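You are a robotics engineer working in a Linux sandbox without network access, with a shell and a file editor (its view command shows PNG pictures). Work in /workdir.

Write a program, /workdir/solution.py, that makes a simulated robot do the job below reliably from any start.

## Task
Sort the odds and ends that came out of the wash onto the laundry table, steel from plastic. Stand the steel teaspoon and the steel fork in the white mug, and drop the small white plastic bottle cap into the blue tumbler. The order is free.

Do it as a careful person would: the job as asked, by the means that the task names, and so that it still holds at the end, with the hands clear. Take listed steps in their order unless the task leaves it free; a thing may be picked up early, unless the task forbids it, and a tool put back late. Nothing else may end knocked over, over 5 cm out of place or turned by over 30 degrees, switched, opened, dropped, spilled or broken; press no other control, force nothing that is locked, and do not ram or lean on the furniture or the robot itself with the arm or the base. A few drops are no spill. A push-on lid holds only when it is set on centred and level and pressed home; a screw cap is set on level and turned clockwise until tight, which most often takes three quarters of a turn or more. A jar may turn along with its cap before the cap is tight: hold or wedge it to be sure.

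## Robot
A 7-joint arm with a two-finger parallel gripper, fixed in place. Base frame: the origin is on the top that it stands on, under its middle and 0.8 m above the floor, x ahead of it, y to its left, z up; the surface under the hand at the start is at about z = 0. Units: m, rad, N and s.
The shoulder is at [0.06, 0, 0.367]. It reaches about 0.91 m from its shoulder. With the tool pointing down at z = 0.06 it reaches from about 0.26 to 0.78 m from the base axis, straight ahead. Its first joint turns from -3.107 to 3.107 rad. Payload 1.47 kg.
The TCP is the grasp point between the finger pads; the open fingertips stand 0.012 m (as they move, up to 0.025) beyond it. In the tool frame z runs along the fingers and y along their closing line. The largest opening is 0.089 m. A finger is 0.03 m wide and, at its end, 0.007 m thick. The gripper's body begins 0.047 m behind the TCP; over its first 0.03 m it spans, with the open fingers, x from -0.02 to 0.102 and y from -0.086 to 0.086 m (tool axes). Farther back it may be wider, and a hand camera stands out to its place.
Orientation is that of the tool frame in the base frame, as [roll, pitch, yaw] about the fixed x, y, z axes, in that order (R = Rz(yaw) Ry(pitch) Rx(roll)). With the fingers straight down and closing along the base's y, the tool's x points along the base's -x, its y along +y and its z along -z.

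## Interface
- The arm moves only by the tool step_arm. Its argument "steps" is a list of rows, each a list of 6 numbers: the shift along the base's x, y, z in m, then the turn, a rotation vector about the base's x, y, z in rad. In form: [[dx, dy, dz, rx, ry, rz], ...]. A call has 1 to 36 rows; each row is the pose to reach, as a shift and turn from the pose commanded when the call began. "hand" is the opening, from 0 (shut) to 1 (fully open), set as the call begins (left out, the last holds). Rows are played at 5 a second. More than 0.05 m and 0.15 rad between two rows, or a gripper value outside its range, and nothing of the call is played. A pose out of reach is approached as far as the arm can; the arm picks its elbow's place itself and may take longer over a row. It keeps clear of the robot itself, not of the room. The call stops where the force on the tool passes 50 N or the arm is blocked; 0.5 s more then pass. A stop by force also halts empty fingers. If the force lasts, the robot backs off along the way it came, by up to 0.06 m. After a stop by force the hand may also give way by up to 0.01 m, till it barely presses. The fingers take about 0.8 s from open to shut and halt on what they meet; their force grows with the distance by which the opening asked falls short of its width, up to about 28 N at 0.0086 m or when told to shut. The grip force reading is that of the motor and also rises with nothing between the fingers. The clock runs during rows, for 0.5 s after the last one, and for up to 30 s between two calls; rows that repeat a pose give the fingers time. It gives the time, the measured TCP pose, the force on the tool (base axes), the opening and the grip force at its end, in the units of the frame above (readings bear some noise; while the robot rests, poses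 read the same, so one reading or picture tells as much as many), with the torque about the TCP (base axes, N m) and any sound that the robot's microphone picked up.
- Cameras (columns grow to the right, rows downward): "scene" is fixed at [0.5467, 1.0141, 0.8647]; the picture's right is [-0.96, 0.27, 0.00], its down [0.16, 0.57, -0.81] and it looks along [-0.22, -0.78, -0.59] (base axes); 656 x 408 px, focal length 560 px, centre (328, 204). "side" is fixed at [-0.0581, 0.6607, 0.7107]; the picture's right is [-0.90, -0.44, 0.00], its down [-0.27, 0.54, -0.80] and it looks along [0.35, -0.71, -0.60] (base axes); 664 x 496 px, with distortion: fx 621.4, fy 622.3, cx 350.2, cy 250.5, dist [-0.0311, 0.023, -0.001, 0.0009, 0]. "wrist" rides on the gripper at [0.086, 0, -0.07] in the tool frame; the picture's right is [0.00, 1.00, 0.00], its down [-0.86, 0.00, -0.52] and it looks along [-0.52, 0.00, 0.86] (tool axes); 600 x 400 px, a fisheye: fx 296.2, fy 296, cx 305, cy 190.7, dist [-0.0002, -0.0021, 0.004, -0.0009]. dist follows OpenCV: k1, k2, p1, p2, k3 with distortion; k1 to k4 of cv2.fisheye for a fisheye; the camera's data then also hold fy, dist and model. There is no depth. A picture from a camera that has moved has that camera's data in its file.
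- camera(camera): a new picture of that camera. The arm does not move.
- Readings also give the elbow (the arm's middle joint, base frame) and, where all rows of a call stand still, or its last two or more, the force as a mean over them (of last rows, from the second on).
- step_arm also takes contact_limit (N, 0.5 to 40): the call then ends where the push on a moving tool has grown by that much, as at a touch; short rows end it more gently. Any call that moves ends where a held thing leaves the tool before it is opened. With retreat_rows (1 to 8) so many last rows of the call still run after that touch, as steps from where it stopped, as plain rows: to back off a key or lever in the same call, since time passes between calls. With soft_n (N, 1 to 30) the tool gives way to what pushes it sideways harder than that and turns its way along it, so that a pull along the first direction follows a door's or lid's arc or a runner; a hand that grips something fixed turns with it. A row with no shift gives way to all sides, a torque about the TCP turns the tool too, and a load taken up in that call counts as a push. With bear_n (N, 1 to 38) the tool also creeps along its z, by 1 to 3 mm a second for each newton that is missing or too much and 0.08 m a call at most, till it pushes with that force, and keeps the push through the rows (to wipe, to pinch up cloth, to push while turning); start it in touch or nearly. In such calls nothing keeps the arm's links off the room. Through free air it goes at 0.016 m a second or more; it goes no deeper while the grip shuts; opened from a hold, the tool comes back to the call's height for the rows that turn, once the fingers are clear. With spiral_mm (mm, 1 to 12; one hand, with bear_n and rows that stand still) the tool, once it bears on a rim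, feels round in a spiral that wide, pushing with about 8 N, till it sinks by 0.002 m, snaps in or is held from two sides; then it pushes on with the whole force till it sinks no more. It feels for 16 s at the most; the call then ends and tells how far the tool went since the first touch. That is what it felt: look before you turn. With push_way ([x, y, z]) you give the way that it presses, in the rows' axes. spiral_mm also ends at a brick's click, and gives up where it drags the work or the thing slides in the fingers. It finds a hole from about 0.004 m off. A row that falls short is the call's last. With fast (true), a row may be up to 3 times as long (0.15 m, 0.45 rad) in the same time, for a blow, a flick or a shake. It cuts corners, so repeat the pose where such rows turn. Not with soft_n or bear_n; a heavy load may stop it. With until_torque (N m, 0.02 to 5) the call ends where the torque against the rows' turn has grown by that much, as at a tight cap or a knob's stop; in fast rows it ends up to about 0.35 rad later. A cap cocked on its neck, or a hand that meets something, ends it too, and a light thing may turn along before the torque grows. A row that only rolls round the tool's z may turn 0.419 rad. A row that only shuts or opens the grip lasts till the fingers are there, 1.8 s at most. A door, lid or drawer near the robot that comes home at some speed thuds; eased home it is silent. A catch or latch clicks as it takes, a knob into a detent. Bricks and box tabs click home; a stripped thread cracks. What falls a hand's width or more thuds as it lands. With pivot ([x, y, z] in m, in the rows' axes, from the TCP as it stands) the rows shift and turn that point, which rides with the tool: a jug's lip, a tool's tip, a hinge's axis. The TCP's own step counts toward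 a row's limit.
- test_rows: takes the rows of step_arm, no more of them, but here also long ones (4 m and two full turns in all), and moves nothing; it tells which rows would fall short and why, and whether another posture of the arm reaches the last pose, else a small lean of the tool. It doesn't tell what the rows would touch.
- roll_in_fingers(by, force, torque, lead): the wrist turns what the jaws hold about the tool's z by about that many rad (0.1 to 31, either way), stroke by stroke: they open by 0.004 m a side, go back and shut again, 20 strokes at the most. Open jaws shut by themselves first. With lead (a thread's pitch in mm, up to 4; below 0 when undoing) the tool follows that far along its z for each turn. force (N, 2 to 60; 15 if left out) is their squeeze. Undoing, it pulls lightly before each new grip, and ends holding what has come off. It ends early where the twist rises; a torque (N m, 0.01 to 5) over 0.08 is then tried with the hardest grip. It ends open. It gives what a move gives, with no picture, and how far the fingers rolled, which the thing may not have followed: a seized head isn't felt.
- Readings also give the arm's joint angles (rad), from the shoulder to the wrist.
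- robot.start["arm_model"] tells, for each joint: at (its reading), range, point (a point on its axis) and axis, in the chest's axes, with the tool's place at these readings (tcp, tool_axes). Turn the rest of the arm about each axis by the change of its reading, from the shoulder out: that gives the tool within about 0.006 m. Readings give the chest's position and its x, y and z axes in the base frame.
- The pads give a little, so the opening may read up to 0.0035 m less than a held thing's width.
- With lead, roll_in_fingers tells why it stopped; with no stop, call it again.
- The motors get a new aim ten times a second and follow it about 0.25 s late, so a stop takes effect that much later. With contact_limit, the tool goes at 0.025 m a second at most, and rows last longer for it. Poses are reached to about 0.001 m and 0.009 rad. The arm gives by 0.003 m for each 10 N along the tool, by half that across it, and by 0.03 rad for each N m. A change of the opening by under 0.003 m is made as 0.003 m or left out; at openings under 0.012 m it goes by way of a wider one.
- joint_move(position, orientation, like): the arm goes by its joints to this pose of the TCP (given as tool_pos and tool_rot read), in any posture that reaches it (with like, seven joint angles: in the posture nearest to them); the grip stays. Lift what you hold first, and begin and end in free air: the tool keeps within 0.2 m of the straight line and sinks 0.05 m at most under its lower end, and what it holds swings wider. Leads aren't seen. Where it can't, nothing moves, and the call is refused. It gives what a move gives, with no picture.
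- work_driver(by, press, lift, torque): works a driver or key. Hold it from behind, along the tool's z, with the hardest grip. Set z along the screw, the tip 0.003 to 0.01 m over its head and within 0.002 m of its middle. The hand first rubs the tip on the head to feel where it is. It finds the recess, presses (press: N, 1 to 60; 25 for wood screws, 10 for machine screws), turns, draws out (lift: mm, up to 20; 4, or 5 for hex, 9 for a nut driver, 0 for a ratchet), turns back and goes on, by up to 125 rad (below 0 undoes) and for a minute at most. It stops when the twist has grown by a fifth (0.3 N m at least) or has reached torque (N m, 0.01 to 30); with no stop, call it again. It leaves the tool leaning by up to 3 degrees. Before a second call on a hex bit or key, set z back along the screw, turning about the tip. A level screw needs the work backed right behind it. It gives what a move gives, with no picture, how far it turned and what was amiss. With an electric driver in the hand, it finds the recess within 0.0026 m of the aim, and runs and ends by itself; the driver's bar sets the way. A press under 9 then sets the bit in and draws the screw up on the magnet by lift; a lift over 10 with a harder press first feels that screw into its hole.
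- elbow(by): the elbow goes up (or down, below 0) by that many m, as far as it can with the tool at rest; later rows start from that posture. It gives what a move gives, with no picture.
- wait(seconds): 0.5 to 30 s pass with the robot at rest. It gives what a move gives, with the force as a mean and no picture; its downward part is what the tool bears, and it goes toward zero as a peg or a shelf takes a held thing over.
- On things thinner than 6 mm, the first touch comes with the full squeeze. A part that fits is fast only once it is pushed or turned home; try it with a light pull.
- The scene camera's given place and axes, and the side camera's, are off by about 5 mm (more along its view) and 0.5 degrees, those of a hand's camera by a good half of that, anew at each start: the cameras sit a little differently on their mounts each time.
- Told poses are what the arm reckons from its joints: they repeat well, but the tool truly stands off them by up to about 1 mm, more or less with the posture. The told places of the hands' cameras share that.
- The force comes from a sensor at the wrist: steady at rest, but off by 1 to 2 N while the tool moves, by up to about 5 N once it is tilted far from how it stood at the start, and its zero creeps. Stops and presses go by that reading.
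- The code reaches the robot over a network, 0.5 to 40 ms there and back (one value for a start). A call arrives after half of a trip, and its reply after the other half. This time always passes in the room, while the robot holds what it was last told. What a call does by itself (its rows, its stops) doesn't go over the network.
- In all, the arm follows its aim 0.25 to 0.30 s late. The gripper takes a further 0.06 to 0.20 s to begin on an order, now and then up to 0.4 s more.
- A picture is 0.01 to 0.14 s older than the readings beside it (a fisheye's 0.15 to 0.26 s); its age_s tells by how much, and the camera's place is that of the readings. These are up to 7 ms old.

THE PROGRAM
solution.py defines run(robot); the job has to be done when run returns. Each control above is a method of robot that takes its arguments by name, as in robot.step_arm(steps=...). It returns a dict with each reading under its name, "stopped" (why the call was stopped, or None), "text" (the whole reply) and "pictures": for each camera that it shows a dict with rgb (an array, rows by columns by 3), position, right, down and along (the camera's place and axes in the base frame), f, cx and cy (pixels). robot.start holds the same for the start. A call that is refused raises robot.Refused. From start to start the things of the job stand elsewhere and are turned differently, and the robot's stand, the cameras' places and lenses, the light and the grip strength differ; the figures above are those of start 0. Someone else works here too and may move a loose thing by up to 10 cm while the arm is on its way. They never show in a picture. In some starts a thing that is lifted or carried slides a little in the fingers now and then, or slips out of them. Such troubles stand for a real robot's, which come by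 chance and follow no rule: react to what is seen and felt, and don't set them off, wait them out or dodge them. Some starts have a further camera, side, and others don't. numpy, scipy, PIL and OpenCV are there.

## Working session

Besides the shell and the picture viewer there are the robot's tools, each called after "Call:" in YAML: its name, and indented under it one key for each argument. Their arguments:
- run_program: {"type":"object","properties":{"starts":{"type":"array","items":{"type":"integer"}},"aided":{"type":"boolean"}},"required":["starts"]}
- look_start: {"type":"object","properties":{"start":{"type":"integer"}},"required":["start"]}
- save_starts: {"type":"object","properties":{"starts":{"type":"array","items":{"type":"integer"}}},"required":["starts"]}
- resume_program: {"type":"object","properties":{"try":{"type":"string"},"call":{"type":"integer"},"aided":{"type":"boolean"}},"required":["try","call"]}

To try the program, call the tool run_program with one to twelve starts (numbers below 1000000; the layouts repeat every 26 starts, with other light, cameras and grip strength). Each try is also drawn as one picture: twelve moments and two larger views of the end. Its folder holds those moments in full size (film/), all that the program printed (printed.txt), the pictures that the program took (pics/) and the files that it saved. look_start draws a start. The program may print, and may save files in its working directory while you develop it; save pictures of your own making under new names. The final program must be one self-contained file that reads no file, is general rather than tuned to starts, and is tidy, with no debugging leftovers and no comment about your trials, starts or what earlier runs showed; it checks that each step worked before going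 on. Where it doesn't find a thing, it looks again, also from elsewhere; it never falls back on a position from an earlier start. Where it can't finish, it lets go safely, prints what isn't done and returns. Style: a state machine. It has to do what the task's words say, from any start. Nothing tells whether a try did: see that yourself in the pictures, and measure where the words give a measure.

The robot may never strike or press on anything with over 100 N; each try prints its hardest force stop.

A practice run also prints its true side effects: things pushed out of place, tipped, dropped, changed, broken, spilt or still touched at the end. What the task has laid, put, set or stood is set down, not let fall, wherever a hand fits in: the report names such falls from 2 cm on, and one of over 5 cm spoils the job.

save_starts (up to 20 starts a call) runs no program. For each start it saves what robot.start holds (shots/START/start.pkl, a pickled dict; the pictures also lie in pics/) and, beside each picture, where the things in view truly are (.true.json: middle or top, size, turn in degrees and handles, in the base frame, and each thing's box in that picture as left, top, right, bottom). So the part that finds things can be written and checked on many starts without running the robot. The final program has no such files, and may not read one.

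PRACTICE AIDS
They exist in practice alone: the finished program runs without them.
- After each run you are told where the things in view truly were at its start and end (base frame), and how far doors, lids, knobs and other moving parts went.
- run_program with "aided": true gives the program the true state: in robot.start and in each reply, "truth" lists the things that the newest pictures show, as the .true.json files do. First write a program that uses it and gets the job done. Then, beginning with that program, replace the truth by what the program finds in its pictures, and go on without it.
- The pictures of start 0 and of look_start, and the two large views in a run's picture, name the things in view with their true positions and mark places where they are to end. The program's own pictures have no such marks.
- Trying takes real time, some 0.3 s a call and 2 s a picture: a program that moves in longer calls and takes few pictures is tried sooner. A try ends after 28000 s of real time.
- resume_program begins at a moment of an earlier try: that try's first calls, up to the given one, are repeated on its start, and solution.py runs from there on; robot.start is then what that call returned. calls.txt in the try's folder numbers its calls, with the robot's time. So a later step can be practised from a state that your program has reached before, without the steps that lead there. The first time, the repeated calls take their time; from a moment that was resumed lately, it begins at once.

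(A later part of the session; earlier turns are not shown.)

```bash
cd /workdir; cat src/0_head.py src/a_arm.py src/b_room.py
```

```text
"""Stand the teaspoon and the fork in the white mug, and drop the bottle cap into the blue tumbler."""

import warnings
from collections import Counter
from contextlib import suppress
from dataclasses import dataclass, field, replace
from enum import Enum, auto
from functools import lru_cache, partial
from itertools import islice, product

import cv2
import numpy as np
from scipy.ndimage import distance_transform_edt
from scipy.optimize import least_squares
from scipy.sparse.csgraph import dijkstra
from scipy.spatial.transform import Rotation

warnings.filterwarnings("ignore", "Gimbal lock")        # the angles given with this warning are still right

GOALS = {"cap": "tumbler", "fork": "mug", "teaspoon": "mug"}
VESSELS = ("tumbler", "mug")

PLATE = ((-0.14, -0.125, 0.072), (0.14, 0.218, 0.1))    # the plate that the arm stands on
FOOT_RADIUS = 0.116                                     # of the disc under that plate
STAND_MARGIN = 0.008
JOINT_MARGIN = 0.1
JOINT_WEIGHT = np.array([1.5, 1.5, 1.2, 1.2, 0.8, 0.8, 0.5])
TABLE_DEPTH = 0.55
TABLE_SPAN = (-0.3, 0.85)
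GRID_CELL, GRID_REACH = 0.01, 90                        # the map of the table: cell size, cells to each side
TRAVEL_HEIGHT = 0.115                                   # hand and load stay above this between places
WOOD_TINT = np.array([0.22, -0.48])                     # log colour ratios of the table top in white light
MOUNT_SPREAD = np.repeat([0.003, 0.005], 3)             # how far the hand's camera may sit off its told place and axes
TRAY_HEIGHT = 0.035
MUG_FLOOR = 0.006
PINCH_OPENING = 0.033
CAP_OPENING = 0.054
# ---------------------------------------------------------------- the arm

UP = np.array([0.0, 0.0, 1.0])


def unit(v):
    v = np.asarray(v, float)
    return v / np.linalg.norm(v, axis=-1, keepdims=True)


def heading(angle):
    """Level unit vector(s) at this angle from the base's x."""
    return np.stack([np.cos(angle), np.sin(angle), np.zeros_like(angle)], -1)


def turn(axis, angle):
    return Rotation.from_rotvec(np.asarray(axis, float) * angle).as_matrix()


def pose(position, axes):
    T = np.eye(4)
    T[:3, :3], T[:3, 3] = axes, position
    return T


def shifted(T, by):
    return pose(T[:3, 3] + by, T[:3, :3])


def apply(T, points):
    return points @ np.swapaxes(T[..., :3, :3], -1, -2) + (T[:3, 3] if T.ndim == 2 else T[..., None, :3, 3])


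def tool_axes(z, y):
    return np.column_stack([np.cross(y, z), y, z])


# Balls that cover the links, as (link, x, y, z, radius) with all joints at zero; x, y, z from the shoulder.
LINK_BALLS = np.array([
    (1, 0, 0.075, 0, 0.055), (1, 0, 0.075, 0.05, 0.055), (1, 0, 0.06, 0.105, 0.055),
    (1, 0, 0, 0.11, 0.055), (1, 0, 0, 0.17, 0.052),
    (2, 0.005, 0, 0.23, 0.052), (2, 0.052, 0.005, 0.293, 0.055),
    (3, 0.052, -0.065, 0.293, 0.052), (3, 0.02, -0.06, 0.345, 0.048), (3, -0.015, -0.04, 0.39, 0.048),
    (3, -0.025, 0, 0.42, 0.046), (3, -0.025, 0, 0.465, 0.044),
    (4, -0.025, -0.005, 0.51, 0.044), (4, -0.025, -0.04, 0.55, 0.042), (4, -0.025, -0.06, 0.595, 0.042),
    (4, -0.025, -0.06, 0.636, 0.044),
    (5, -0.025, 0.005, 0.636, 0.048), (5, -0.063, 0, 0.645, 0.048), (5, -0.101, 0, 0.64, 0.048),
    (5, -0.101, 0, 0.68, 0.044), (5, -0.101, 0, 0.72, 0.044)])

# Balls that cover the gripper's body, its camera and the block across from that, in the tool's frame.
BODY_BALLS = np.array(
    [(0, y, z, r) for y in (-0.018, 0.018) for z, r in ((-0.125, 0.038), (-0.098, 0.037))]
    + [(0, y, -0.074, 0.027) for y in (-0.032, 0, 0.032)]
    + [(-0.037, y, z, 0.022) for y in (-0.01, 0.01) for z in (-0.09, -0.115)]
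    + [(0.088, y, -0.08, 0.021) for y in (-0.008, 0.008)] + [(0.055, 0, -0.105, 0.016)]
    + [(0, y, -0.15, 0.013) for y in (-0.04, 0.04)])

MAX_OPENING = 0.089


def finger_reach(opening):
    """How far the fingertips stand beyond the TCP; they swing back as the jaws open."""
    return np.interp(opening, [0, 0.011, 0.022, 0.031, 0.044, 0.062, 0.075, 0.089],
                     [0.0244, 0.0251, 0.0254, 0.025, 0.0238, 0.0208, 0.0172, 0.012])


@lru_cache
def hand_balls(opening):
    """Balls that cover the whole gripper at this opening, in the tool's frame."""
    half, tip = opening / 2, finger_reach(opening)
    rows = []
    for side in (-1, 1):
        rows += [(x, side * (half + 0.0035), tip - 0.0035, 0.0035) for x in (-0.0115, 0, 0.0115)]
        rows += [(x, side * (half + 0.005), tip - back, 0.005) for x in (-0.01, 0.01) for back in (0.013, 0.023)]
        rows += [(x, side * (half + 0.007), tip - back, 0.008) for x in (-0.008, 0.008) for back in (0.035, 0.048)]
        rows += [(0, side * (half + 0.012), tip - 0.06, 0.016), (0, side * (half + 0.026), tip - 0.08, 0.017)]
    return np.vstack([rows, BODY_BALLS])


def lowest(T, opening, load=None):
    """The height of the lowest point of the hand and of its load, at one tool pose or many."""
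    balls = hand_balls(opening) if load is None else np.vstack([hand_balls(opening), load])
    return (apply(T, balls[:, :3])[..., 2] - balls[:, 3]).min(-1)


class Arm:
    """Forward and inverse kinematics for many postures at once."""

    def __init__(self, start):
        model, chest = start["arm_model"], np.array(start["chest position"])
        points, axes = np.array(model["point"]) + chest, unit(model["axis"])
        tool = pose(np.array(model["tcp"]) + chest,
                    Rotation.from_matrix(np.array(model["tool_axes"]).T).as_matrix())
        for i, angle in enumerate(model["at"]):
            R = turn(axes[i], -angle)
            back = pose(points[i] - R @ points[i], R)
            points[i + 1:], axes[i + 1:], tool = apply(back, points[i + 1:]), axes[i + 1:] @ R.T, back @ tool
        self.points, self.axes, self.tool, self.shoulder = points, axes, tool, points[0]
        self.low, self.high = (np.array(model["range"]) + [JOINT_MARGIN, -JOINT_MARGIN]).T
        self.cross = np.array([np.cross(np.eye(3), a) for a in axes])

    def frames(self, q):
        """The motion of each link from the zero posture: (postures, 7, 4, 4)."""
        q = np.atleast_2d(q)[..., None, None]
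        R = np.eye(3) + np.sin(q) * self.cross + (1 - np.cos(q)) * (self.cross @ self.cross)
        F = np.zeros((len(q), 7, 4, 4))
        F[..., :3, :3], F[..., 3, 3] = R, 1
        F[..., :3, 3] = self.points - np.einsum("nkij,kj->nki", R, self.points)
        for i in range(1, 7):
            F[:, i] = F[:, i - 1] @ F[:, i]
        return F

    def tool_pose(self, q):
        return self.frames(q)[:, 6] @ self.tool

    def link_balls(self, F):
        links = F[:, LINK_BALLS[:, 0].astype(int)]
        return np.einsum("nkij,kj->nki", links[..., :3, :3], LINK_BALLS[:, 1:4] + self.shoulder) + links[..., :3, 3]

    def solve(self, goals, q, steps=40):
        """Joint angles for the tool poses goals, by least change from q. Returns them and which ones fit."""
        q = np.clip(np.array(q, float), self.low, self.high)
        for step in range(steps + 1):
            F = self.frames(q)
            T = F[:, 6] @ self.tool
            spin = Rotation.from_matrix(goals[:, :3, :3] @ np.swapaxes(T[:, :3, :3], 1, 2)).as_rotvec()
            error = np.hstack([goals[:, :3, 3] - T[:, :3, 3], 0.2 * spin])
            size = np.linalg.norm(error, axis=1)
            if step == steps or size.max() < 1e-5:
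                return q, size < 3e-4
            axes = np.einsum("nkij,kj->nki", F[..., :3, :3], self.axes)
            points = np.einsum("nkij,kj->nki", F[..., :3, :3], self.points) + F[..., :3, 3]
            J = np.concatenate([np.cross(axes, T[:, None, :3, 3] - points), 0.2 * axes], 2)
            damping = (1e-6 + 0.05 * size ** 2)[:, None, None] * np.eye(6)
            change = (J @ np.linalg.solve(np.swapaxes(J, 1, 2) @ J + damping, error[..., None]))[..., 0]
            change *= np.minimum(1, 0.4 / (np.abs(change).max(1, keepdims=True) + 1e-9))
            q = np.clip(q + change, self.low, self.high)
# ---------------------------------------------------------------- the room, and ways through it

def box_gap(P, low, high):
    """Signed distance of points from an axis-parallel box."""
    d = np.maximum(np.asarray(low) - P, P - np.asarray(high))
    return np.linalg.norm(np.maximum(d, 0), axis=-1) + np.minimum(d.max(-1), 0)


def post_gap(P, xy, radius, top, bore=None):
    """Signed distance of points from an upright cylinder on the table, or with a bore from a tube."""
    r = np.hypot(P[..., 0] - xy[0], P[..., 1] - xy[1])
    out, over = r - radius if bore is None else np.maximum(r - radius, bore - r), P[..., 2] - top
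    return np.hypot(np.maximum(out, 0), np.maximum(over, 0)) + np.minimum(np.maximum(out, over), 0)


def rod_gap(P, a, b, radius):
    along = np.clip((P - a) @ (b - a) / ((b - a) @ (b - a)), 0, 1)
    return np.linalg.norm(P - a - along[..., None] * (b - a), axis=-1) - radius


def stand_gap(P):
    """Distance from the robot's own stand: plate, foot, column and camera pole."""
    return np.minimum.reduce([
        box_gap(P, *PLATE), post_gap(P, (0, 0), 0.1, 0.1), post_gap(P, (0.06, 0), 0.064, 0.115),
        post_gap(P, (0.06, 0), 0.052, 0.42), post_gap(P, (-0.1, 0.17), 0.035, 0.9),
        np.linalg.norm(P - (-0.06, 0.17, 0.74), axis=-1) - 0.1])


class Room:
    """What is known of the table and of the things on it. Table axes: u along the wall, v toward it."""

    def __init__(self, wall_angle, wall_distance):
        self.set_wall(wall_angle, wall_distance)
        self.tray = None
        self.things = {}
        self.standing = {}        # the utensils in the mug, from its middle
        self.wood = np.zeros((2 * GRID_REACH,) * 2, bool)     # where bare table has been seen, over the base's x and y

    def set_wall(self, angle, distance):
        self.angle, self.wall = angle, distance
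        self.axes = np.array([heading(angle + np.pi / 2), heading(angle), UP])

    @property
    def in_mug(self):
        mug = self.things.get("mug")
        return [utensil.shifted(mug.grip_spot) for utensil in self.standing.values()] if mug else []

    def to_base(self, u, v, z=0.0):
        return np.stack(np.broadcast_arrays(u, v, z), -1) @ self.axes

    def on_table(self, P, margin=0.0):
        """Whether points lie over the open table top, by this margin."""
        Q = P @ self.axes.T
        ok = ((Q[..., 1] < self.wall - margin) & (Q[..., 1] > self.wall - TABLE_DEPTH + margin)
              & (Q[..., 0] > TABLE_SPAN[0]) & (Q[..., 0] < TABLE_SPAN[1])
              & (np.hypot(P[..., 0], P[..., 1]) > FOOT_RADIUS + margin))
        if self.tray is not None:
            ok &= box_gap(Q * (1, 1, 0), *self.tray) > margin
        return ok

    def wood_gap(self, P):
        """How far points lie, seen from above, inside the open wooden part of the table."""
        cells = (P[..., :2] / GRID_CELL + GRID_REACH).round().astype(int).clip(0, 2 * GRID_REACH - 1)
        return self.wood_depth[cells[..., 0], cells[..., 1]]

    def add_wood(self, shows_wood):
        """Widens the known wooden part by the table points for which shows_wood holds."""
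        P = np.stack(np.mgrid[-GRID_REACH:GRID_REACH, -GRID_REACH:GRID_REACH, :1], -1)[:, :, 0] * GRID_CELL
        self.wood |= shows_wood(P)
        for thing in self.things.values():
            self.wood |= thing.gap(P) < 0.01
        wood = cv2.morphologyEx(self.wood.astype(np.uint8), cv2.MORPH_CLOSE, np.ones((5, 5))) > 0
        wood &= self.on_table(P) & (box_gap(P + PLATE[0][2] * UP, *PLATE) > 0)
        self.wood_depth = (distance_transform_edt(wood) - distance_transform_edt(~wood)) * GRID_CELL

    def landing_gap(self, P, skip=()):
        """How far points lie, seen from above, from places where a falling thing would do harm or be lost."""
        vessels = [self.things[name] for name in VESSELS if name in self.things and name not in skip]
        return np.minimum.reduce([self.wood_gap(P)] + [vessel.gap(P * (1, 1, 0)) for vessel in vessels])

    def furniture_gap(self, P):
        Q = P @ self.axes.T
        gaps = [self.wall - Q[..., 1], box_gap(Q, (-2, self.wall - 0.025, 0.325), (2, 2, 0.36)),
                box_gap(Q, (TABLE_SPAN[1], -0.3, -1), (2, 2, 0.2))]
        return np.minimum.reduce(gaps if self.tray is None else gaps + [box_gap(Q, *self.tray)])

    def things_gap(self, P, skip=()):
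        """Distance from the loose things. One that is to be entered is named in skip with "in " before it."""
        gap = np.full(P.shape[:-1], 1.0)
        for name, thing in self.things.items():
            if name not in skip:
                gap = np.minimum(gap, thing.gap(P, hollow="in " + name in skip))
        for utensil in self.in_mug:
            gap = np.minimum(gap, utensil.handle_gap(P) - (0 if "in mug" in skip else 0.015))
        return gap

    def gap(self, P, skip=()):
        return np.minimum.reduce([self.furniture_gap(P), stand_gap(P), self.things_gap(P, skip)])


class Planner:
    """Finds postures and joint paths that keep clear of the room and of the robot itself."""

    def __init__(self, arm, room):
        self.arm, self.room, self.random = arm, room, np.random.default_rng(0)
        self.whim = 0.0           # how much chance has a say, so that a new try differs from a failed one

    def hand_gap(self, T, opening, load=None, skip=(), berth=0.0):
        """Room to spare round the hand at the tool poses T. load: the balls of what it holds, given this berth."""
        balls = hand_balls(opening)
        P, radius, body = apply(T, balls[:, :3]), balls[:, 3], balls[:, 3] > 0.01
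        gap = np.minimum.reduce([
            self.room.furniture_gap(P) - np.where(body, 0.010, 0.004), stand_gap(P) - STAND_MARGIN,
            self.room.things_gap(P, skip) - np.where(body, 0.008, 0.003), P[..., 2] - np.where(body, 0.006, -0.03)])
        gap = (gap - radius).min(-1)
        if load is not None:
            gap = np.minimum(gap, (self.room.gap(apply(T, load[:, :3]), skip) - load[:, 3] - berth).min(-1))
        return gap

    def link_gap(self, F, opening):
        """Room to spare round the arm's links, and between them and the hand."""
        P, radius, link = self.arm.link_balls(F), LINK_BALLS[:, 4], LINK_BALLS[:, 0]
        room = np.minimum.reduce([self.room.furniture_gap(P), self.room.things_gap(P), P[..., 2]])
        room -= np.where(link >= 5, 0.015, 0.035)
        room[:, link >= 2] = np.minimum(room[:, link >= 2], stand_gap(P[:, link >= 2]) - STAND_MARGIN)
        hand = hand_balls(opening)
        hand = hand[hand[:, 3] > 0.0075]
        far = np.concatenate([P[:, link >= 4], apply(F[:, 6] @ self.arm.tool, hand[:, :3])], 1)
        far_radius = np.r_[radius[link >= 4], hand[:, 3]]
        near = link <= 2
        between = np.linalg.norm(far[:, :, None] - P[:, None, near], axis=-1) - far_radius[:, None] - radius[near]
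        wrist = (link == 3) | (link == 4)
        folded = (np.linalg.norm(far[:, -len(hand):, None] - P[:, None, wrist], axis=-1)
                  - hand[:, 3, None] - radius[wrist])
        return np.minimum.reduce([(room - radius).min(1), between.min((1, 2)) - 0.005, folded.min((1, 2)) - 0.005])

    def travel_gaps(self, q, opening, load, landing):
        """Each kind of room to spare that a posture on the way must have: (postures, kinds)."""
        F = self.arm.frames(q)
        T = F[:, 6] @ self.arm.tool
        gaps = [self.link_gap(F, opening), self.hand_gap(T, opening, load, berth=0.012),
                lowest(T, opening, load) - TRAVEL_HEIGHT,
                (self.arm.link_balls(F)[..., 2] - LINK_BALLS[:, 4]).min(1) - TRAVEL_HEIGHT]
        if load is not None:
            middle = apply(T, load[:, :3]).mean(1)
            gaps += [0.32 - middle[:, 2], middle @ self.room.axes[1] - self.room.wall + TABLE_DEPTH - 0.05]
            if landing:
                gaps += [0.3 * (0.23 - middle[:, 2]), 0.3 * (landing(middle) - 0.06)]
        return np.stack(gaps, 1)

    def seeds(self, goals):
        """A random posture with the elbow up, turned toward each goal."""
        n, wrist = len(goals), goals[:, :3, 3] - 0.25 * goals[:, :3, 2] - self.arm.shoulder
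        spread = self.random.uniform(-1, 1, (n, 7))
        q = np.array([0, 0.2, 0, 2.3, 0, 0.7, 0]) + spread * (0.7, 0.6, 0.9, 0.5, 2.8, 1.0, 0)
        q[:, 4] *= self.random.choice([0.3, 1.0], n)
        q[:, 0] += np.arctan2(wrist[:, 1], wrist[:, 0]) - 0.7 * q[:, 2]
        R = np.swapaxes(self.arm.tool_pose(q)[:, :3, :3], 1, 2) @ goals[:, :3, :3]
        q[:, 6] = np.arctan2(R[:, 1, 0] - R[:, 0, 1], R[:, 0, 0] + R[:, 1, 1])
        return q

    def options(self, lines, costs, near, opening, load=None, skip=(), tries=16, batch=60):
        """Ways to run one of these lines, each a row of tool poses from free air to the work; cheap ones first.

        Yields the index of the line, the postures along it and its cost."""
        if not len(lines):
            return
        lines = np.asarray(lines)
        spare = self.hand_gap(lines, opening, load, skip).min(1)
        costs = 60 * np.maximum(0, 0.012 - spare) + costs + self.whim * self.random.random(len(lines))
        clear = [i for i in np.argsort(costs) if spare[i] > 0]
        for first in range(0, min(len(clear), 8 * batch), batch):
            index = np.repeat(clear[first:first + batch], tries)
            seeds = self.seeds(lines[index, -1])
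            seeds[::tries] = near
            path, ok, spare = self.follow(lines[index], seeds, opening)
            index, path, spare = index[ok], path[ok], spare[ok]
            slack = np.minimum(path - self.arm.low, self.arm.high - path).min((1, 2), initial=1)
            cost = (costs[index] + 25 * np.maximum(0, 0.03 - spare) + 2 * np.maximum(0, 0.25 - slack)
                    + (0.12 if load is None else 0.25) * np.linalg.norm(path[:, 0] - near, axis=1)
                    + 0.4 * np.abs(path[:, 0] - path[:, -1]).max(1) + np.abs(path[:, -1, [2, 4]]) @ (0.15, 0.08))
            order = np.argsort(cost)
            for i in order[np.sort(np.unique(index[order], return_index=True)[1])]:
                yield index[i], path[i], cost[i]

    def follow(self, lines, seeds, opening):
        """The postures along each line, solved from its end backward; which lines work; their links' spare room."""
        path = np.repeat(seeds[:, None], lines.shape[1] + 1, 1)
        ok, spare = np.ones(len(lines), bool), np.ones(len(lines))
        for step in reversed(range(lines.shape[1])):
            if ok.any():
                last = step == lines.shape[1] - 1
                q, fits = self.arm.solve(lines[ok, step], path[ok, step + 1], 40 if last else 8)
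                path[ok, step] = q
                spare[ok] = np.minimum(spare[ok], self.link_gap(self.arm.frames(q), opening))
                ok[ok] = fits & (spare[ok] > 0) & (last | (np.abs(q - path[ok, step + 1]).max(1) < 0.45))
        return path[:, :-1], ok, spare

    def route(self, a, b, opening, load=None, landing=None, rounds=60):
        """Postures that lead from a to b, over the loose things, or None. Two trees grow toward each other.

        With landing, a measure like Room.landing_gap, the load keeps low and over the open table."""
        ends = np.array([a, b])
        tight = self.travel_gaps(ends, opening, load, landing)

        def advance(start, goal):
            """The share of each straight joint path that is free."""
            count = (np.abs(goal - start).max(1) / 0.04).astype(int) + 1
            which = np.repeat(np.arange(len(count)), count)
            share = np.concatenate([np.arange(1, n + 1) / n for n in count])
            q = start[which] + share[:, None] * (goal - start)[which]
            # An end that lies in a tight place may be left, with more room step by step.
            need = (tight + 0.03 * np.linalg.norm(q[:, None] - ends, axis=-1, keepdims=True)).min(1)
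            blocked = (self.travel_gaps(q, opening, load, landing) < np.minimum(0, need) - 0.002).any(1)
            free = np.ones(len(count))
            np.minimum.at(free, which[blocked], share[blocked] - 1 / count[which[blocked]])
            return free

        def nearest(tree, q):
            return np.linalg.norm((q[:, None] - [branch[-1] for branch in tree]) * JOINT_WEIGHT, axis=-1).argmin(1)

        def shorten(path):
            """The cheapest chain of free straight pieces through points of the path."""
            q = np.vstack([np.linspace(p, n, 3, endpoint=False) for p, n in zip(path, path[1:])] + [path[-1]])
            i, j = np.triu_indices(len(q), 1)
            length = np.zeros((len(q), len(q)))
            length[i, j] = ((np.linalg.norm((q[i] - q[j]) * JOINT_WEIGHT, axis=1) + 0.3)
                            * ((j == i + 1) | (advance(q[i], q[j]) == 1)))
            before, chain = dijkstra(length, indices=0, return_predecessors=True)[1], [len(q) - 1]
            while before[chain[0]] > 0:
                chain.insert(0, before[chain[0]])
            return q[chain]

        if advance(ends[:1], ends[1:])[0] == 1:
            return ends[1:]
        trees = [[[a]], [[b]]]
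        for attempt in range(rounds):
            own, other = trees[attempt % 2], trees[1 - attempt % 2]
            aim = a + self.random.uniform(0, 1, (16, 1)) * (b - a)
            aim += self.random.normal(0, 0.3 + 0.02 * attempt, (16, 7))
            roots = [own[i] for i in nearest(own, aim)]
            start = np.array([root[-1] for root in roots])
            aim = np.clip(start + unit(aim - start) * 0.8, self.arm.low, self.arm.high)
            new = [root + [p + 0.8 * share * (n - p)]
                   for root, p, n, share in zip(roots, start, aim, advance(start, aim)) if share > 0.15]
            if not new:
                continue
            own += new
            tips = np.array([branch[-1] for branch in new])
            partners = [other[i] for i in nearest(other, tips)]
            shares = advance(tips, np.array([branch[-1] for branch in partners]))
            paths = [np.array(mine + theirs[::-1]) for mine, theirs, share in zip(new, partners, shares) if share == 1]
            if paths:
                path = min(paths, key=lambda p: np.linalg.norm(np.diff(p, axis=0) * JOINT_WEIGHT, axis=1).sum())
                return shorten(path[::-1] if attempt % 2 else path)
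        return None
```

```bash
cd /workdir; cat src/c_things.py src/f_body.py src/dd_eyes.py
```

```text
# ---------------------------------------------------------------- the things

@dataclass(frozen=True)
class Round:
    """A mug, tumbler or cap. at: its middle over the table; lying: None, or the way from its foot to its mouth."""
    colour: str
    foot: float
    rim: float
    height: float
    at: tuple = (0.0, 0.0)
    lying: float = None
    ears: tuple = ()          # the ways in which a handle may stand out
    score: float = 0.0
    error: float = 0.0        # how far off its place may be
    sightings: tuple = ()

    @property
    def is_vessel(self):
        return self.height > 0.05

    def axis_ends(self, at, lying):
        at = np.concatenate([at, np.zeros_like(at[..., :1])], -1)
        if lying is None:
            return at, at + self.height * UP
        half = heading(lying) * self.height / 2
        return at - half + self.foot * UP, at + half + self.rim * UP

    def rings(self, at, lying, count=24):
        """Points round the foot and the rim, for many places at once."""
        foot, mouth = self.axis_ends(at, lying)
        first = heading(np.zeros(len(at)) if lying is None else lying + np.pi / 2)
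        second = np.cross(unit(mouth - foot), first)
        angle = np.linspace(0, 2 * np.pi, count, endpoint=False)[:, None]
        ring = first[:, None] * np.cos(angle) + second[:, None] * np.sin(angle)
        return np.concatenate([foot[:, None] + self.foot * ring, mouth[:, None] + self.rim * ring], 1)

    def points(self):
        return self.rings(np.array([self.at]), None if self.lying is None else np.array([self.lying]))[0]

    @property
    def middle(self):
        return self.points().mean(0)

    @property
    def grip_spot(self):
        return np.r_[self.at, 0]

    @property
    def landmark(self):
        """The point of it that a view pins down best."""
        return np.r_[self.at, 0.8 * self.height if self.lying is None else self.rim]

    def moved(self, grip_spot, angle):
        return replace(self, at=tuple(grip_spot[:2]))

    def gap(self, P, hollow=False):
        if self.lying is not None:
            return rod_gap(P, *self.axis_ends(np.array(self.at), self.lying), self.rim)
        gap = post_gap(P, self.at, self.rim, self.height, self.rim - 0.004 if hollow else None)
        if len(self.ears):
            ears = self.at + 0.057 * heading(np.array(self.ears))[:, :2]
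            gap = np.minimum(gap, post_gap(P[..., None, :], ears.T, 0.014, self.height - 0.008).min(-1))
        return gap


@dataclass(frozen=True)
class Utensil:
    """A flat fork or spoon. at: its middle; yaw: the way from its handle to its head."""
    length: float
    handle: tuple             # its length, its width at the end and at the neck
    tines: bool
    at: tuple = (0.0, 0.0)
    yaw: float = 0.0
    score: float = 0.0
    error: float = 0.0
    sightings: tuple = ()
    is_vessel = False

    def width(self, from_end):
        return np.interp(from_end, [0, self.handle[0]], self.handle[1:])

    def covers(self, along, across):
        """Whether the points, given from its middle, lie on it."""
        s, across = along + self.length / 2, np.abs(across)
        head = (s - self.handle[0]) / (self.length - self.handle[0])
        if self.tines:
            on_tine = (across - 0.002) % 0.007 < 0.003
            on_head = (head >= 0) & (head <= 1) & (across < 0.012) & ((head < 0.39) | on_tine)
        else:
            on_head = np.hypot(2 * head - 1, across / 0.0125) < 1
        return on_head | ((s > 0) & (head < 0.05) & (across < self.width(s) / 2))

    def spot(self, from_end):
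        """The point on its middle line this far from the handle's end."""
        return np.r_[self.at, 0.002] + np.multiply.outer(np.asarray(from_end) - self.length / 2, heading(self.yaw))

    @property
    def grip_spot(self):
        return self.spot(0.01)

    def turned(self, angle, from_end):
        """The same utensil, turned about this spot."""
        at = self.spot(from_end) + (self.length / 2 - from_end) * heading(self.yaw + angle)
        return replace(self, at=tuple(at[:2]), yaw=self.yaw + angle)

    def moved(self, grip_spot, angle):
        return replace(self, at=tuple((self.middle + grip_spot - self.grip_spot)[:2])).turned(angle, 0.01)

    def points(self):
        side = heading(self.yaw + np.pi / 2) * 0.012
        line = self.spot(np.linspace(0, self.length, 6))
        return np.vstack([line - side, line + side])

    @property
    def middle(self):
        return self.spot(self.length / 2)

    landmark = middle

    def gap(self, P, hollow=False):
        ends = self.spot([0.005, self.handle[0], self.handle[0] + 0.008, self.length - 0.008]) - 0.006 * UP
        return np.minimum(rod_gap(P, *ends[:2], 0.009), rod_gap(P, *ends[2:], 0.014))


@dataclass(frozen=True)
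class Standing:
    """A utensil that stands in the mug, from the tip of its head to the end of its handle."""
    foot: np.ndarray
    top: np.ndarray

    def shifted(self, by):
        return Standing(self.foot + by, self.top + by)

    def at_height(self, z):
        return self.foot + (self.top - self.foot) * (z - self.foot[2]) / (self.top - self.foot)[2]

    def points(self):
        return (np.array([self.foot, self.top])[:, None] + 0.01 * heading(np.arange(4) * np.pi / 2)).reshape(-1, 3)

    def handle_gap(self, P):
        """Distance from the part that stands out of the mug."""
        return rod_gap(P, self.at_height(0.08), self.top, 0.007)

    def gap(self, P):
        along, length = unit(self.top - self.foot), np.linalg.norm(self.top - self.foot)
        across = unit(np.cross(UP, along) + 1e-9)
        Q = (P - self.foot) @ np.array([along, across, np.cross(along, across)]).T
        return np.minimum(box_gap(Q, (0, -0.012, -0.002), (0.3 * length, 0.012, 0.002)),
                          box_gap(Q, (0, -0.005, -0.002), (length, 0.005, 0.002)))


def has_moved(old, new):
    apart = np.linalg.norm(new.points()[:, None] - old.points(), axis=-1)
    turned = apart.diagonal() if isinstance(old, Utensil) else apart.min(1)
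    return max(np.linalg.norm(new.middle - old.middle), turned.mean()) > old.error + new.error + 0.003


def merged(old, new):
    """What is known of a thing after a new look at it."""
    if old is None or has_moved(old, new):
        return new
    best = replace(new if new.error < 1.3 * old.error else old, sightings=old.sightings + new.sightings)
    if isinstance(best, Round):
        return replace(best, ears=tuple(way for way in new.ears if way in old.ears) or new.ears)
    return best


SHAPES = {
    "tumbler": Round("blue", 0.028, 0.0375, 0.105),
    "mug": Round("white", 0.039, 0.041, 0.085),
    "cap": Round("white", 0.017, 0.017, 0.016),
    "fork": Utensil(0.185, (0.1285, 0.017, 0.006), True),
    "teaspoon": Utensil(0.13, (0.09, 0.012, 0.0045), False),
}
# ---------------------------------------------------------------- moving

class Setback(Exception):
    """A step that did not go as planned."""


class Refusal(Setback):
    """A call that the robot did not carry out."""


class Body:
    """The robot's controls, with its newest readings."""

    def __init__(self, robot):
        self.robot, self.reading, self.arm = robot, robot.start, Arm(robot.start)

    @property
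    def q(self):
        return np.array(self.reading["joint angles"])

    @property
    def tool(self):
        return pose(self.reading["tool_pos"], Rotation.from_euler("xyz", self.reading["tool_rot"]).as_matrix())

    @property
    def width(self):
        return self.reading["grip_width"]

    @property
    def push(self):
        """The upward force on the tool."""
        return self.reading["contact_force"][2]

    def balls(self, load=None):
        """Balls that cover the arm, the hand and its load as they stand."""
        hand = hand_balls(self.width) if load is None else np.vstack([hand_balls(self.width), load])
        return np.vstack([np.c_[self.arm.link_balls(self.arm.frames(self.q))[0], LINK_BALLS[:, 4]],
                          np.c_[apply(self.tool, hand[:, :3]), hand[:, 3]]])

    def call(self, control, **arguments):
        """Works a control. Gives why it stopped short, or None."""
        try:
            self.reading = {**self.reading, **getattr(self.robot, control)(**arguments)}
        except self.robot.Refused as refusal:
            raise Refusal(f"{control} was refused: {refusal}") from None
        return self.reading["stopped"]

    def picture(self, camera):
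        self.call("wait", seconds=0.5)
        self.call("camera", camera=camera)
        return self.reading["pictures"][camera]

    def grip(self, opening):
        self.call("step_arm", steps=[[0.0] * 6], hand=min(1.0, opening / MAX_OPENING))

    def slide(self, goals, step=0.015, **options):
        """Straight through these tool poses, step metres a row. Gives why it stopped short, or None."""
        start = self.tool
        corners = [np.zeros(6)] + [np.r_[T[:3, 3] - start[:3, 3],
                                         Rotation.from_matrix(T[:3, :3] @ start[:3, :3].T).as_rotvec()] for T in goals]
        lengths = np.linalg.norm(np.diff(corners, axis=0) * (1, 1, 1, 0.3, 0.3, 0.3), axis=1)
        step = max(step, lengths.sum() / (36 - len(goals)))
        rows = [np.linspace(a, b, int(length / step) + 2)[1:] for a, b, length in zip(corners, corners[1:], lengths)]
        return self.call("step_arm", steps=np.vstack(rows).tolist(), **options)

    def move(self, goals, within=0.004, **options):
        """Like slide, for a move that has to arrive."""
        stopped = self.slide(goals, **options)
        if stopped or np.linalg.norm(self.tool[:3, 3] - goals[-1][:3, 3]) > within:
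            raise Setback(f"the hand did not arrive: {stopped or 'out of reach'}")

    def bear_down(self, free_push):
        """Lowers the hand in small steps till it rests lightly on what is under it."""
        for _ in range(14):
            stopped = self.call("step_arm", steps=[[0, 0, -0.0008, 0, 0, 0]] * 4)
            if stopped or self.push - free_push > 2.5:
                return
        raise Setback("the fingers did not find the table")

    def swing(self, goal, longest=1.2):
        """By the joints straight to this posture, in pieces; a piece that is refused is tried in shorter ones."""
        for q in np.linspace(self.q, goal, int(np.abs(goal - self.q).max() / longest) + 2)[1:]:
            T = self.arm.tool_pose(q)[0]
            try:
                stopped = self.call("joint_move", position=T[:3, 3].tolist(), like=q.tolist(),
                                    orientation=Rotation.from_matrix(T[:3, :3]).as_euler("xyz").tolist())
            except Refusal:
                stopped = self.swing(q, longest / 3) if longest > 0.2 else self.slide([T])
            if stopped or np.linalg.norm(self.tool[:3, 3] - T[:3, 3]) > 0.01:
                raise Setback(f"the arm did not arrive: {stopped or 'out of reach'}")
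# ---------------------------------------------------------------- keeping track

@dataclass(frozen=True, eq=False)
class Sighting:
    """A line of sight of the hand's camera, in its own axes, to a point of known height."""
    position: np.ndarray
    axes: np.ndarray
    ray: np.ndarray
    height: float
    error: float


def meeting_point(sightings, offset):
    """Where the sightings agree if the camera sits off its mount by offset, and how far each misses that."""
    position, axes, ray, height, error = (np.array(x) for x in zip(*(vars(s).values() for s in sightings)))
    origin = position + offset[:3] @ axes
    way = np.einsum("ni,nij->nj", ray + np.cross(offset[3:], ray), axes)
    P = (origin + way * ((height - origin[:, 2]) / way[:, 2])[:, None])[:, :2]
    middle = np.average(P, 0, error ** -2)
    return middle, (P - middle) / error[:, None]


class Eyes:
    """Keeps what is known of the room up to date, and learns on the way how the hand's camera sits on its mount."""

    def __init__(self, room):
        self.room = room
        self.views = []           # the newest ones from the hand
        self.tracks = {}          # the sightings of one thing at one place, under the first of them
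        self.offset = np.zeros(6)

    def prepare(self, view):
        if view.fisheye:
            view.remount(self.offset)
        return view.balance(self.room)

    def observe(self, view, ignore=()):
        """Takes in a view. Gives the names of the things that it shows."""
        things, seen, others = self.room.things, set(), self.room.in_mug
        for name in (name for name in SHAPES if name not in ignore):
            old, new = things.get(name), None
            if view.fisheye or not (old and old.sightings):
                new = self.find_again(view, name, others) if old else find(view, self.room, name, others)
            if new:
                seen.add(name)
                things[name] = merged(old, self.sighted(view, new) if view.fisheye else new)
            if name in things:
                others.append(new or old)
        if view.fisheye:
            self.views = self.views[-11:] + [view]
            self.calibrate()
        self.room.add_wood(lambda P: sample(view.maps["wood"] * view.open, view.project(P)) > 0.9)
        return seen

    def find_again(self, view, name, others):
        """Looks for a thing where it was, then elsewhere. Forgets it if its place is plainly empty."""
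        old = self.room.things[name]
        new = find(view, self.room, name, others, old.at, 0.015 + 2 * old.error)
        if not new and view.error_at(old.middle) < 0.006 and view.share_seen(old, others) > 0.85:
            new = find(view, self.room, name, others)
            if not new and (isinstance(old, Utensil) or self.lacks_colour(view, old)):
                del self.room.things[name]
        elif new and old.sightings and view.share_seen(new, () if old.is_vessel else others) < 0.8:
            return None
        return new

    @staticmethod
    def lacks_colour(view, thing):
        share, seen = view.share_of(thing.colour, (thing.points() + thing.middle) / 2)
        return seen > 0.8 and share < 0.3

    def still_there(self, view, name):
        """False if the view shows that this vessel has been moved; its place is then brought up to date."""
        old, others = self.room.things[name], self.room.in_mug
        new = find(view, self.room, name, others)
        if new and view.share_seen(new) > 0.4 and np.linalg.norm(new.middle - old.middle) > 0.012 + 2 * new.error:
            round_it = old.at + 0.003 * np.array(list(product((-1, 0, 1), repeat=2)))
            if new.score > outline_score(view, old, round_it, None, old.rim / 12, view.without(others)).max() + 0.25:
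                self.room.things[name] = new
                return False
        elif not new and self.lacks_colour(view, old):
            del self.room.things[name]
            return False
        return True

    @staticmethod
    def sighted(view, thing):
        error = thing.error * (0.5 if thing.is_vessel else 0.25)
        ray = (thing.landmark - view.position) @ view.axes.T
        return replace(thing, sightings=(Sighting(*view.told, ray, thing.landmark[2], error),))

    def calibrate(self):
        """Finds the offset at which all sightings agree best, and sets the room right by it."""
        room, tracked = self.room, {name: thing for name, thing in self.room.things.items() if thing.sightings}
        self.tracks.update({thing.sightings[0]: thing.sightings for thing in tracked.values()})

        def misses(offset):
            return np.concatenate([offset / MOUNT_SPREAD] + [meeting_point(track, offset)[1].ravel()
                                                             for track in self.tracks.values()])

        self.offset = least_squares(misses, self.offset, x_scale=MOUNT_SPREAD, loss="soft_l1").x
        for view in self.views:
            view.remount(self.offset)
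        for name, thing in tracked.items():
            room.things[name] = replace(thing, at=tuple(meeting_point(thing.sightings[-6:], self.offset)[0]))
        angle, distance, votes = find_wall(self.views, (room.angle, room.wall))
        if votes > 60:
            room.set_wall(angle, distance)
        if room.tray is not None:
            room.tray = fit_tray(self.views, room)
```

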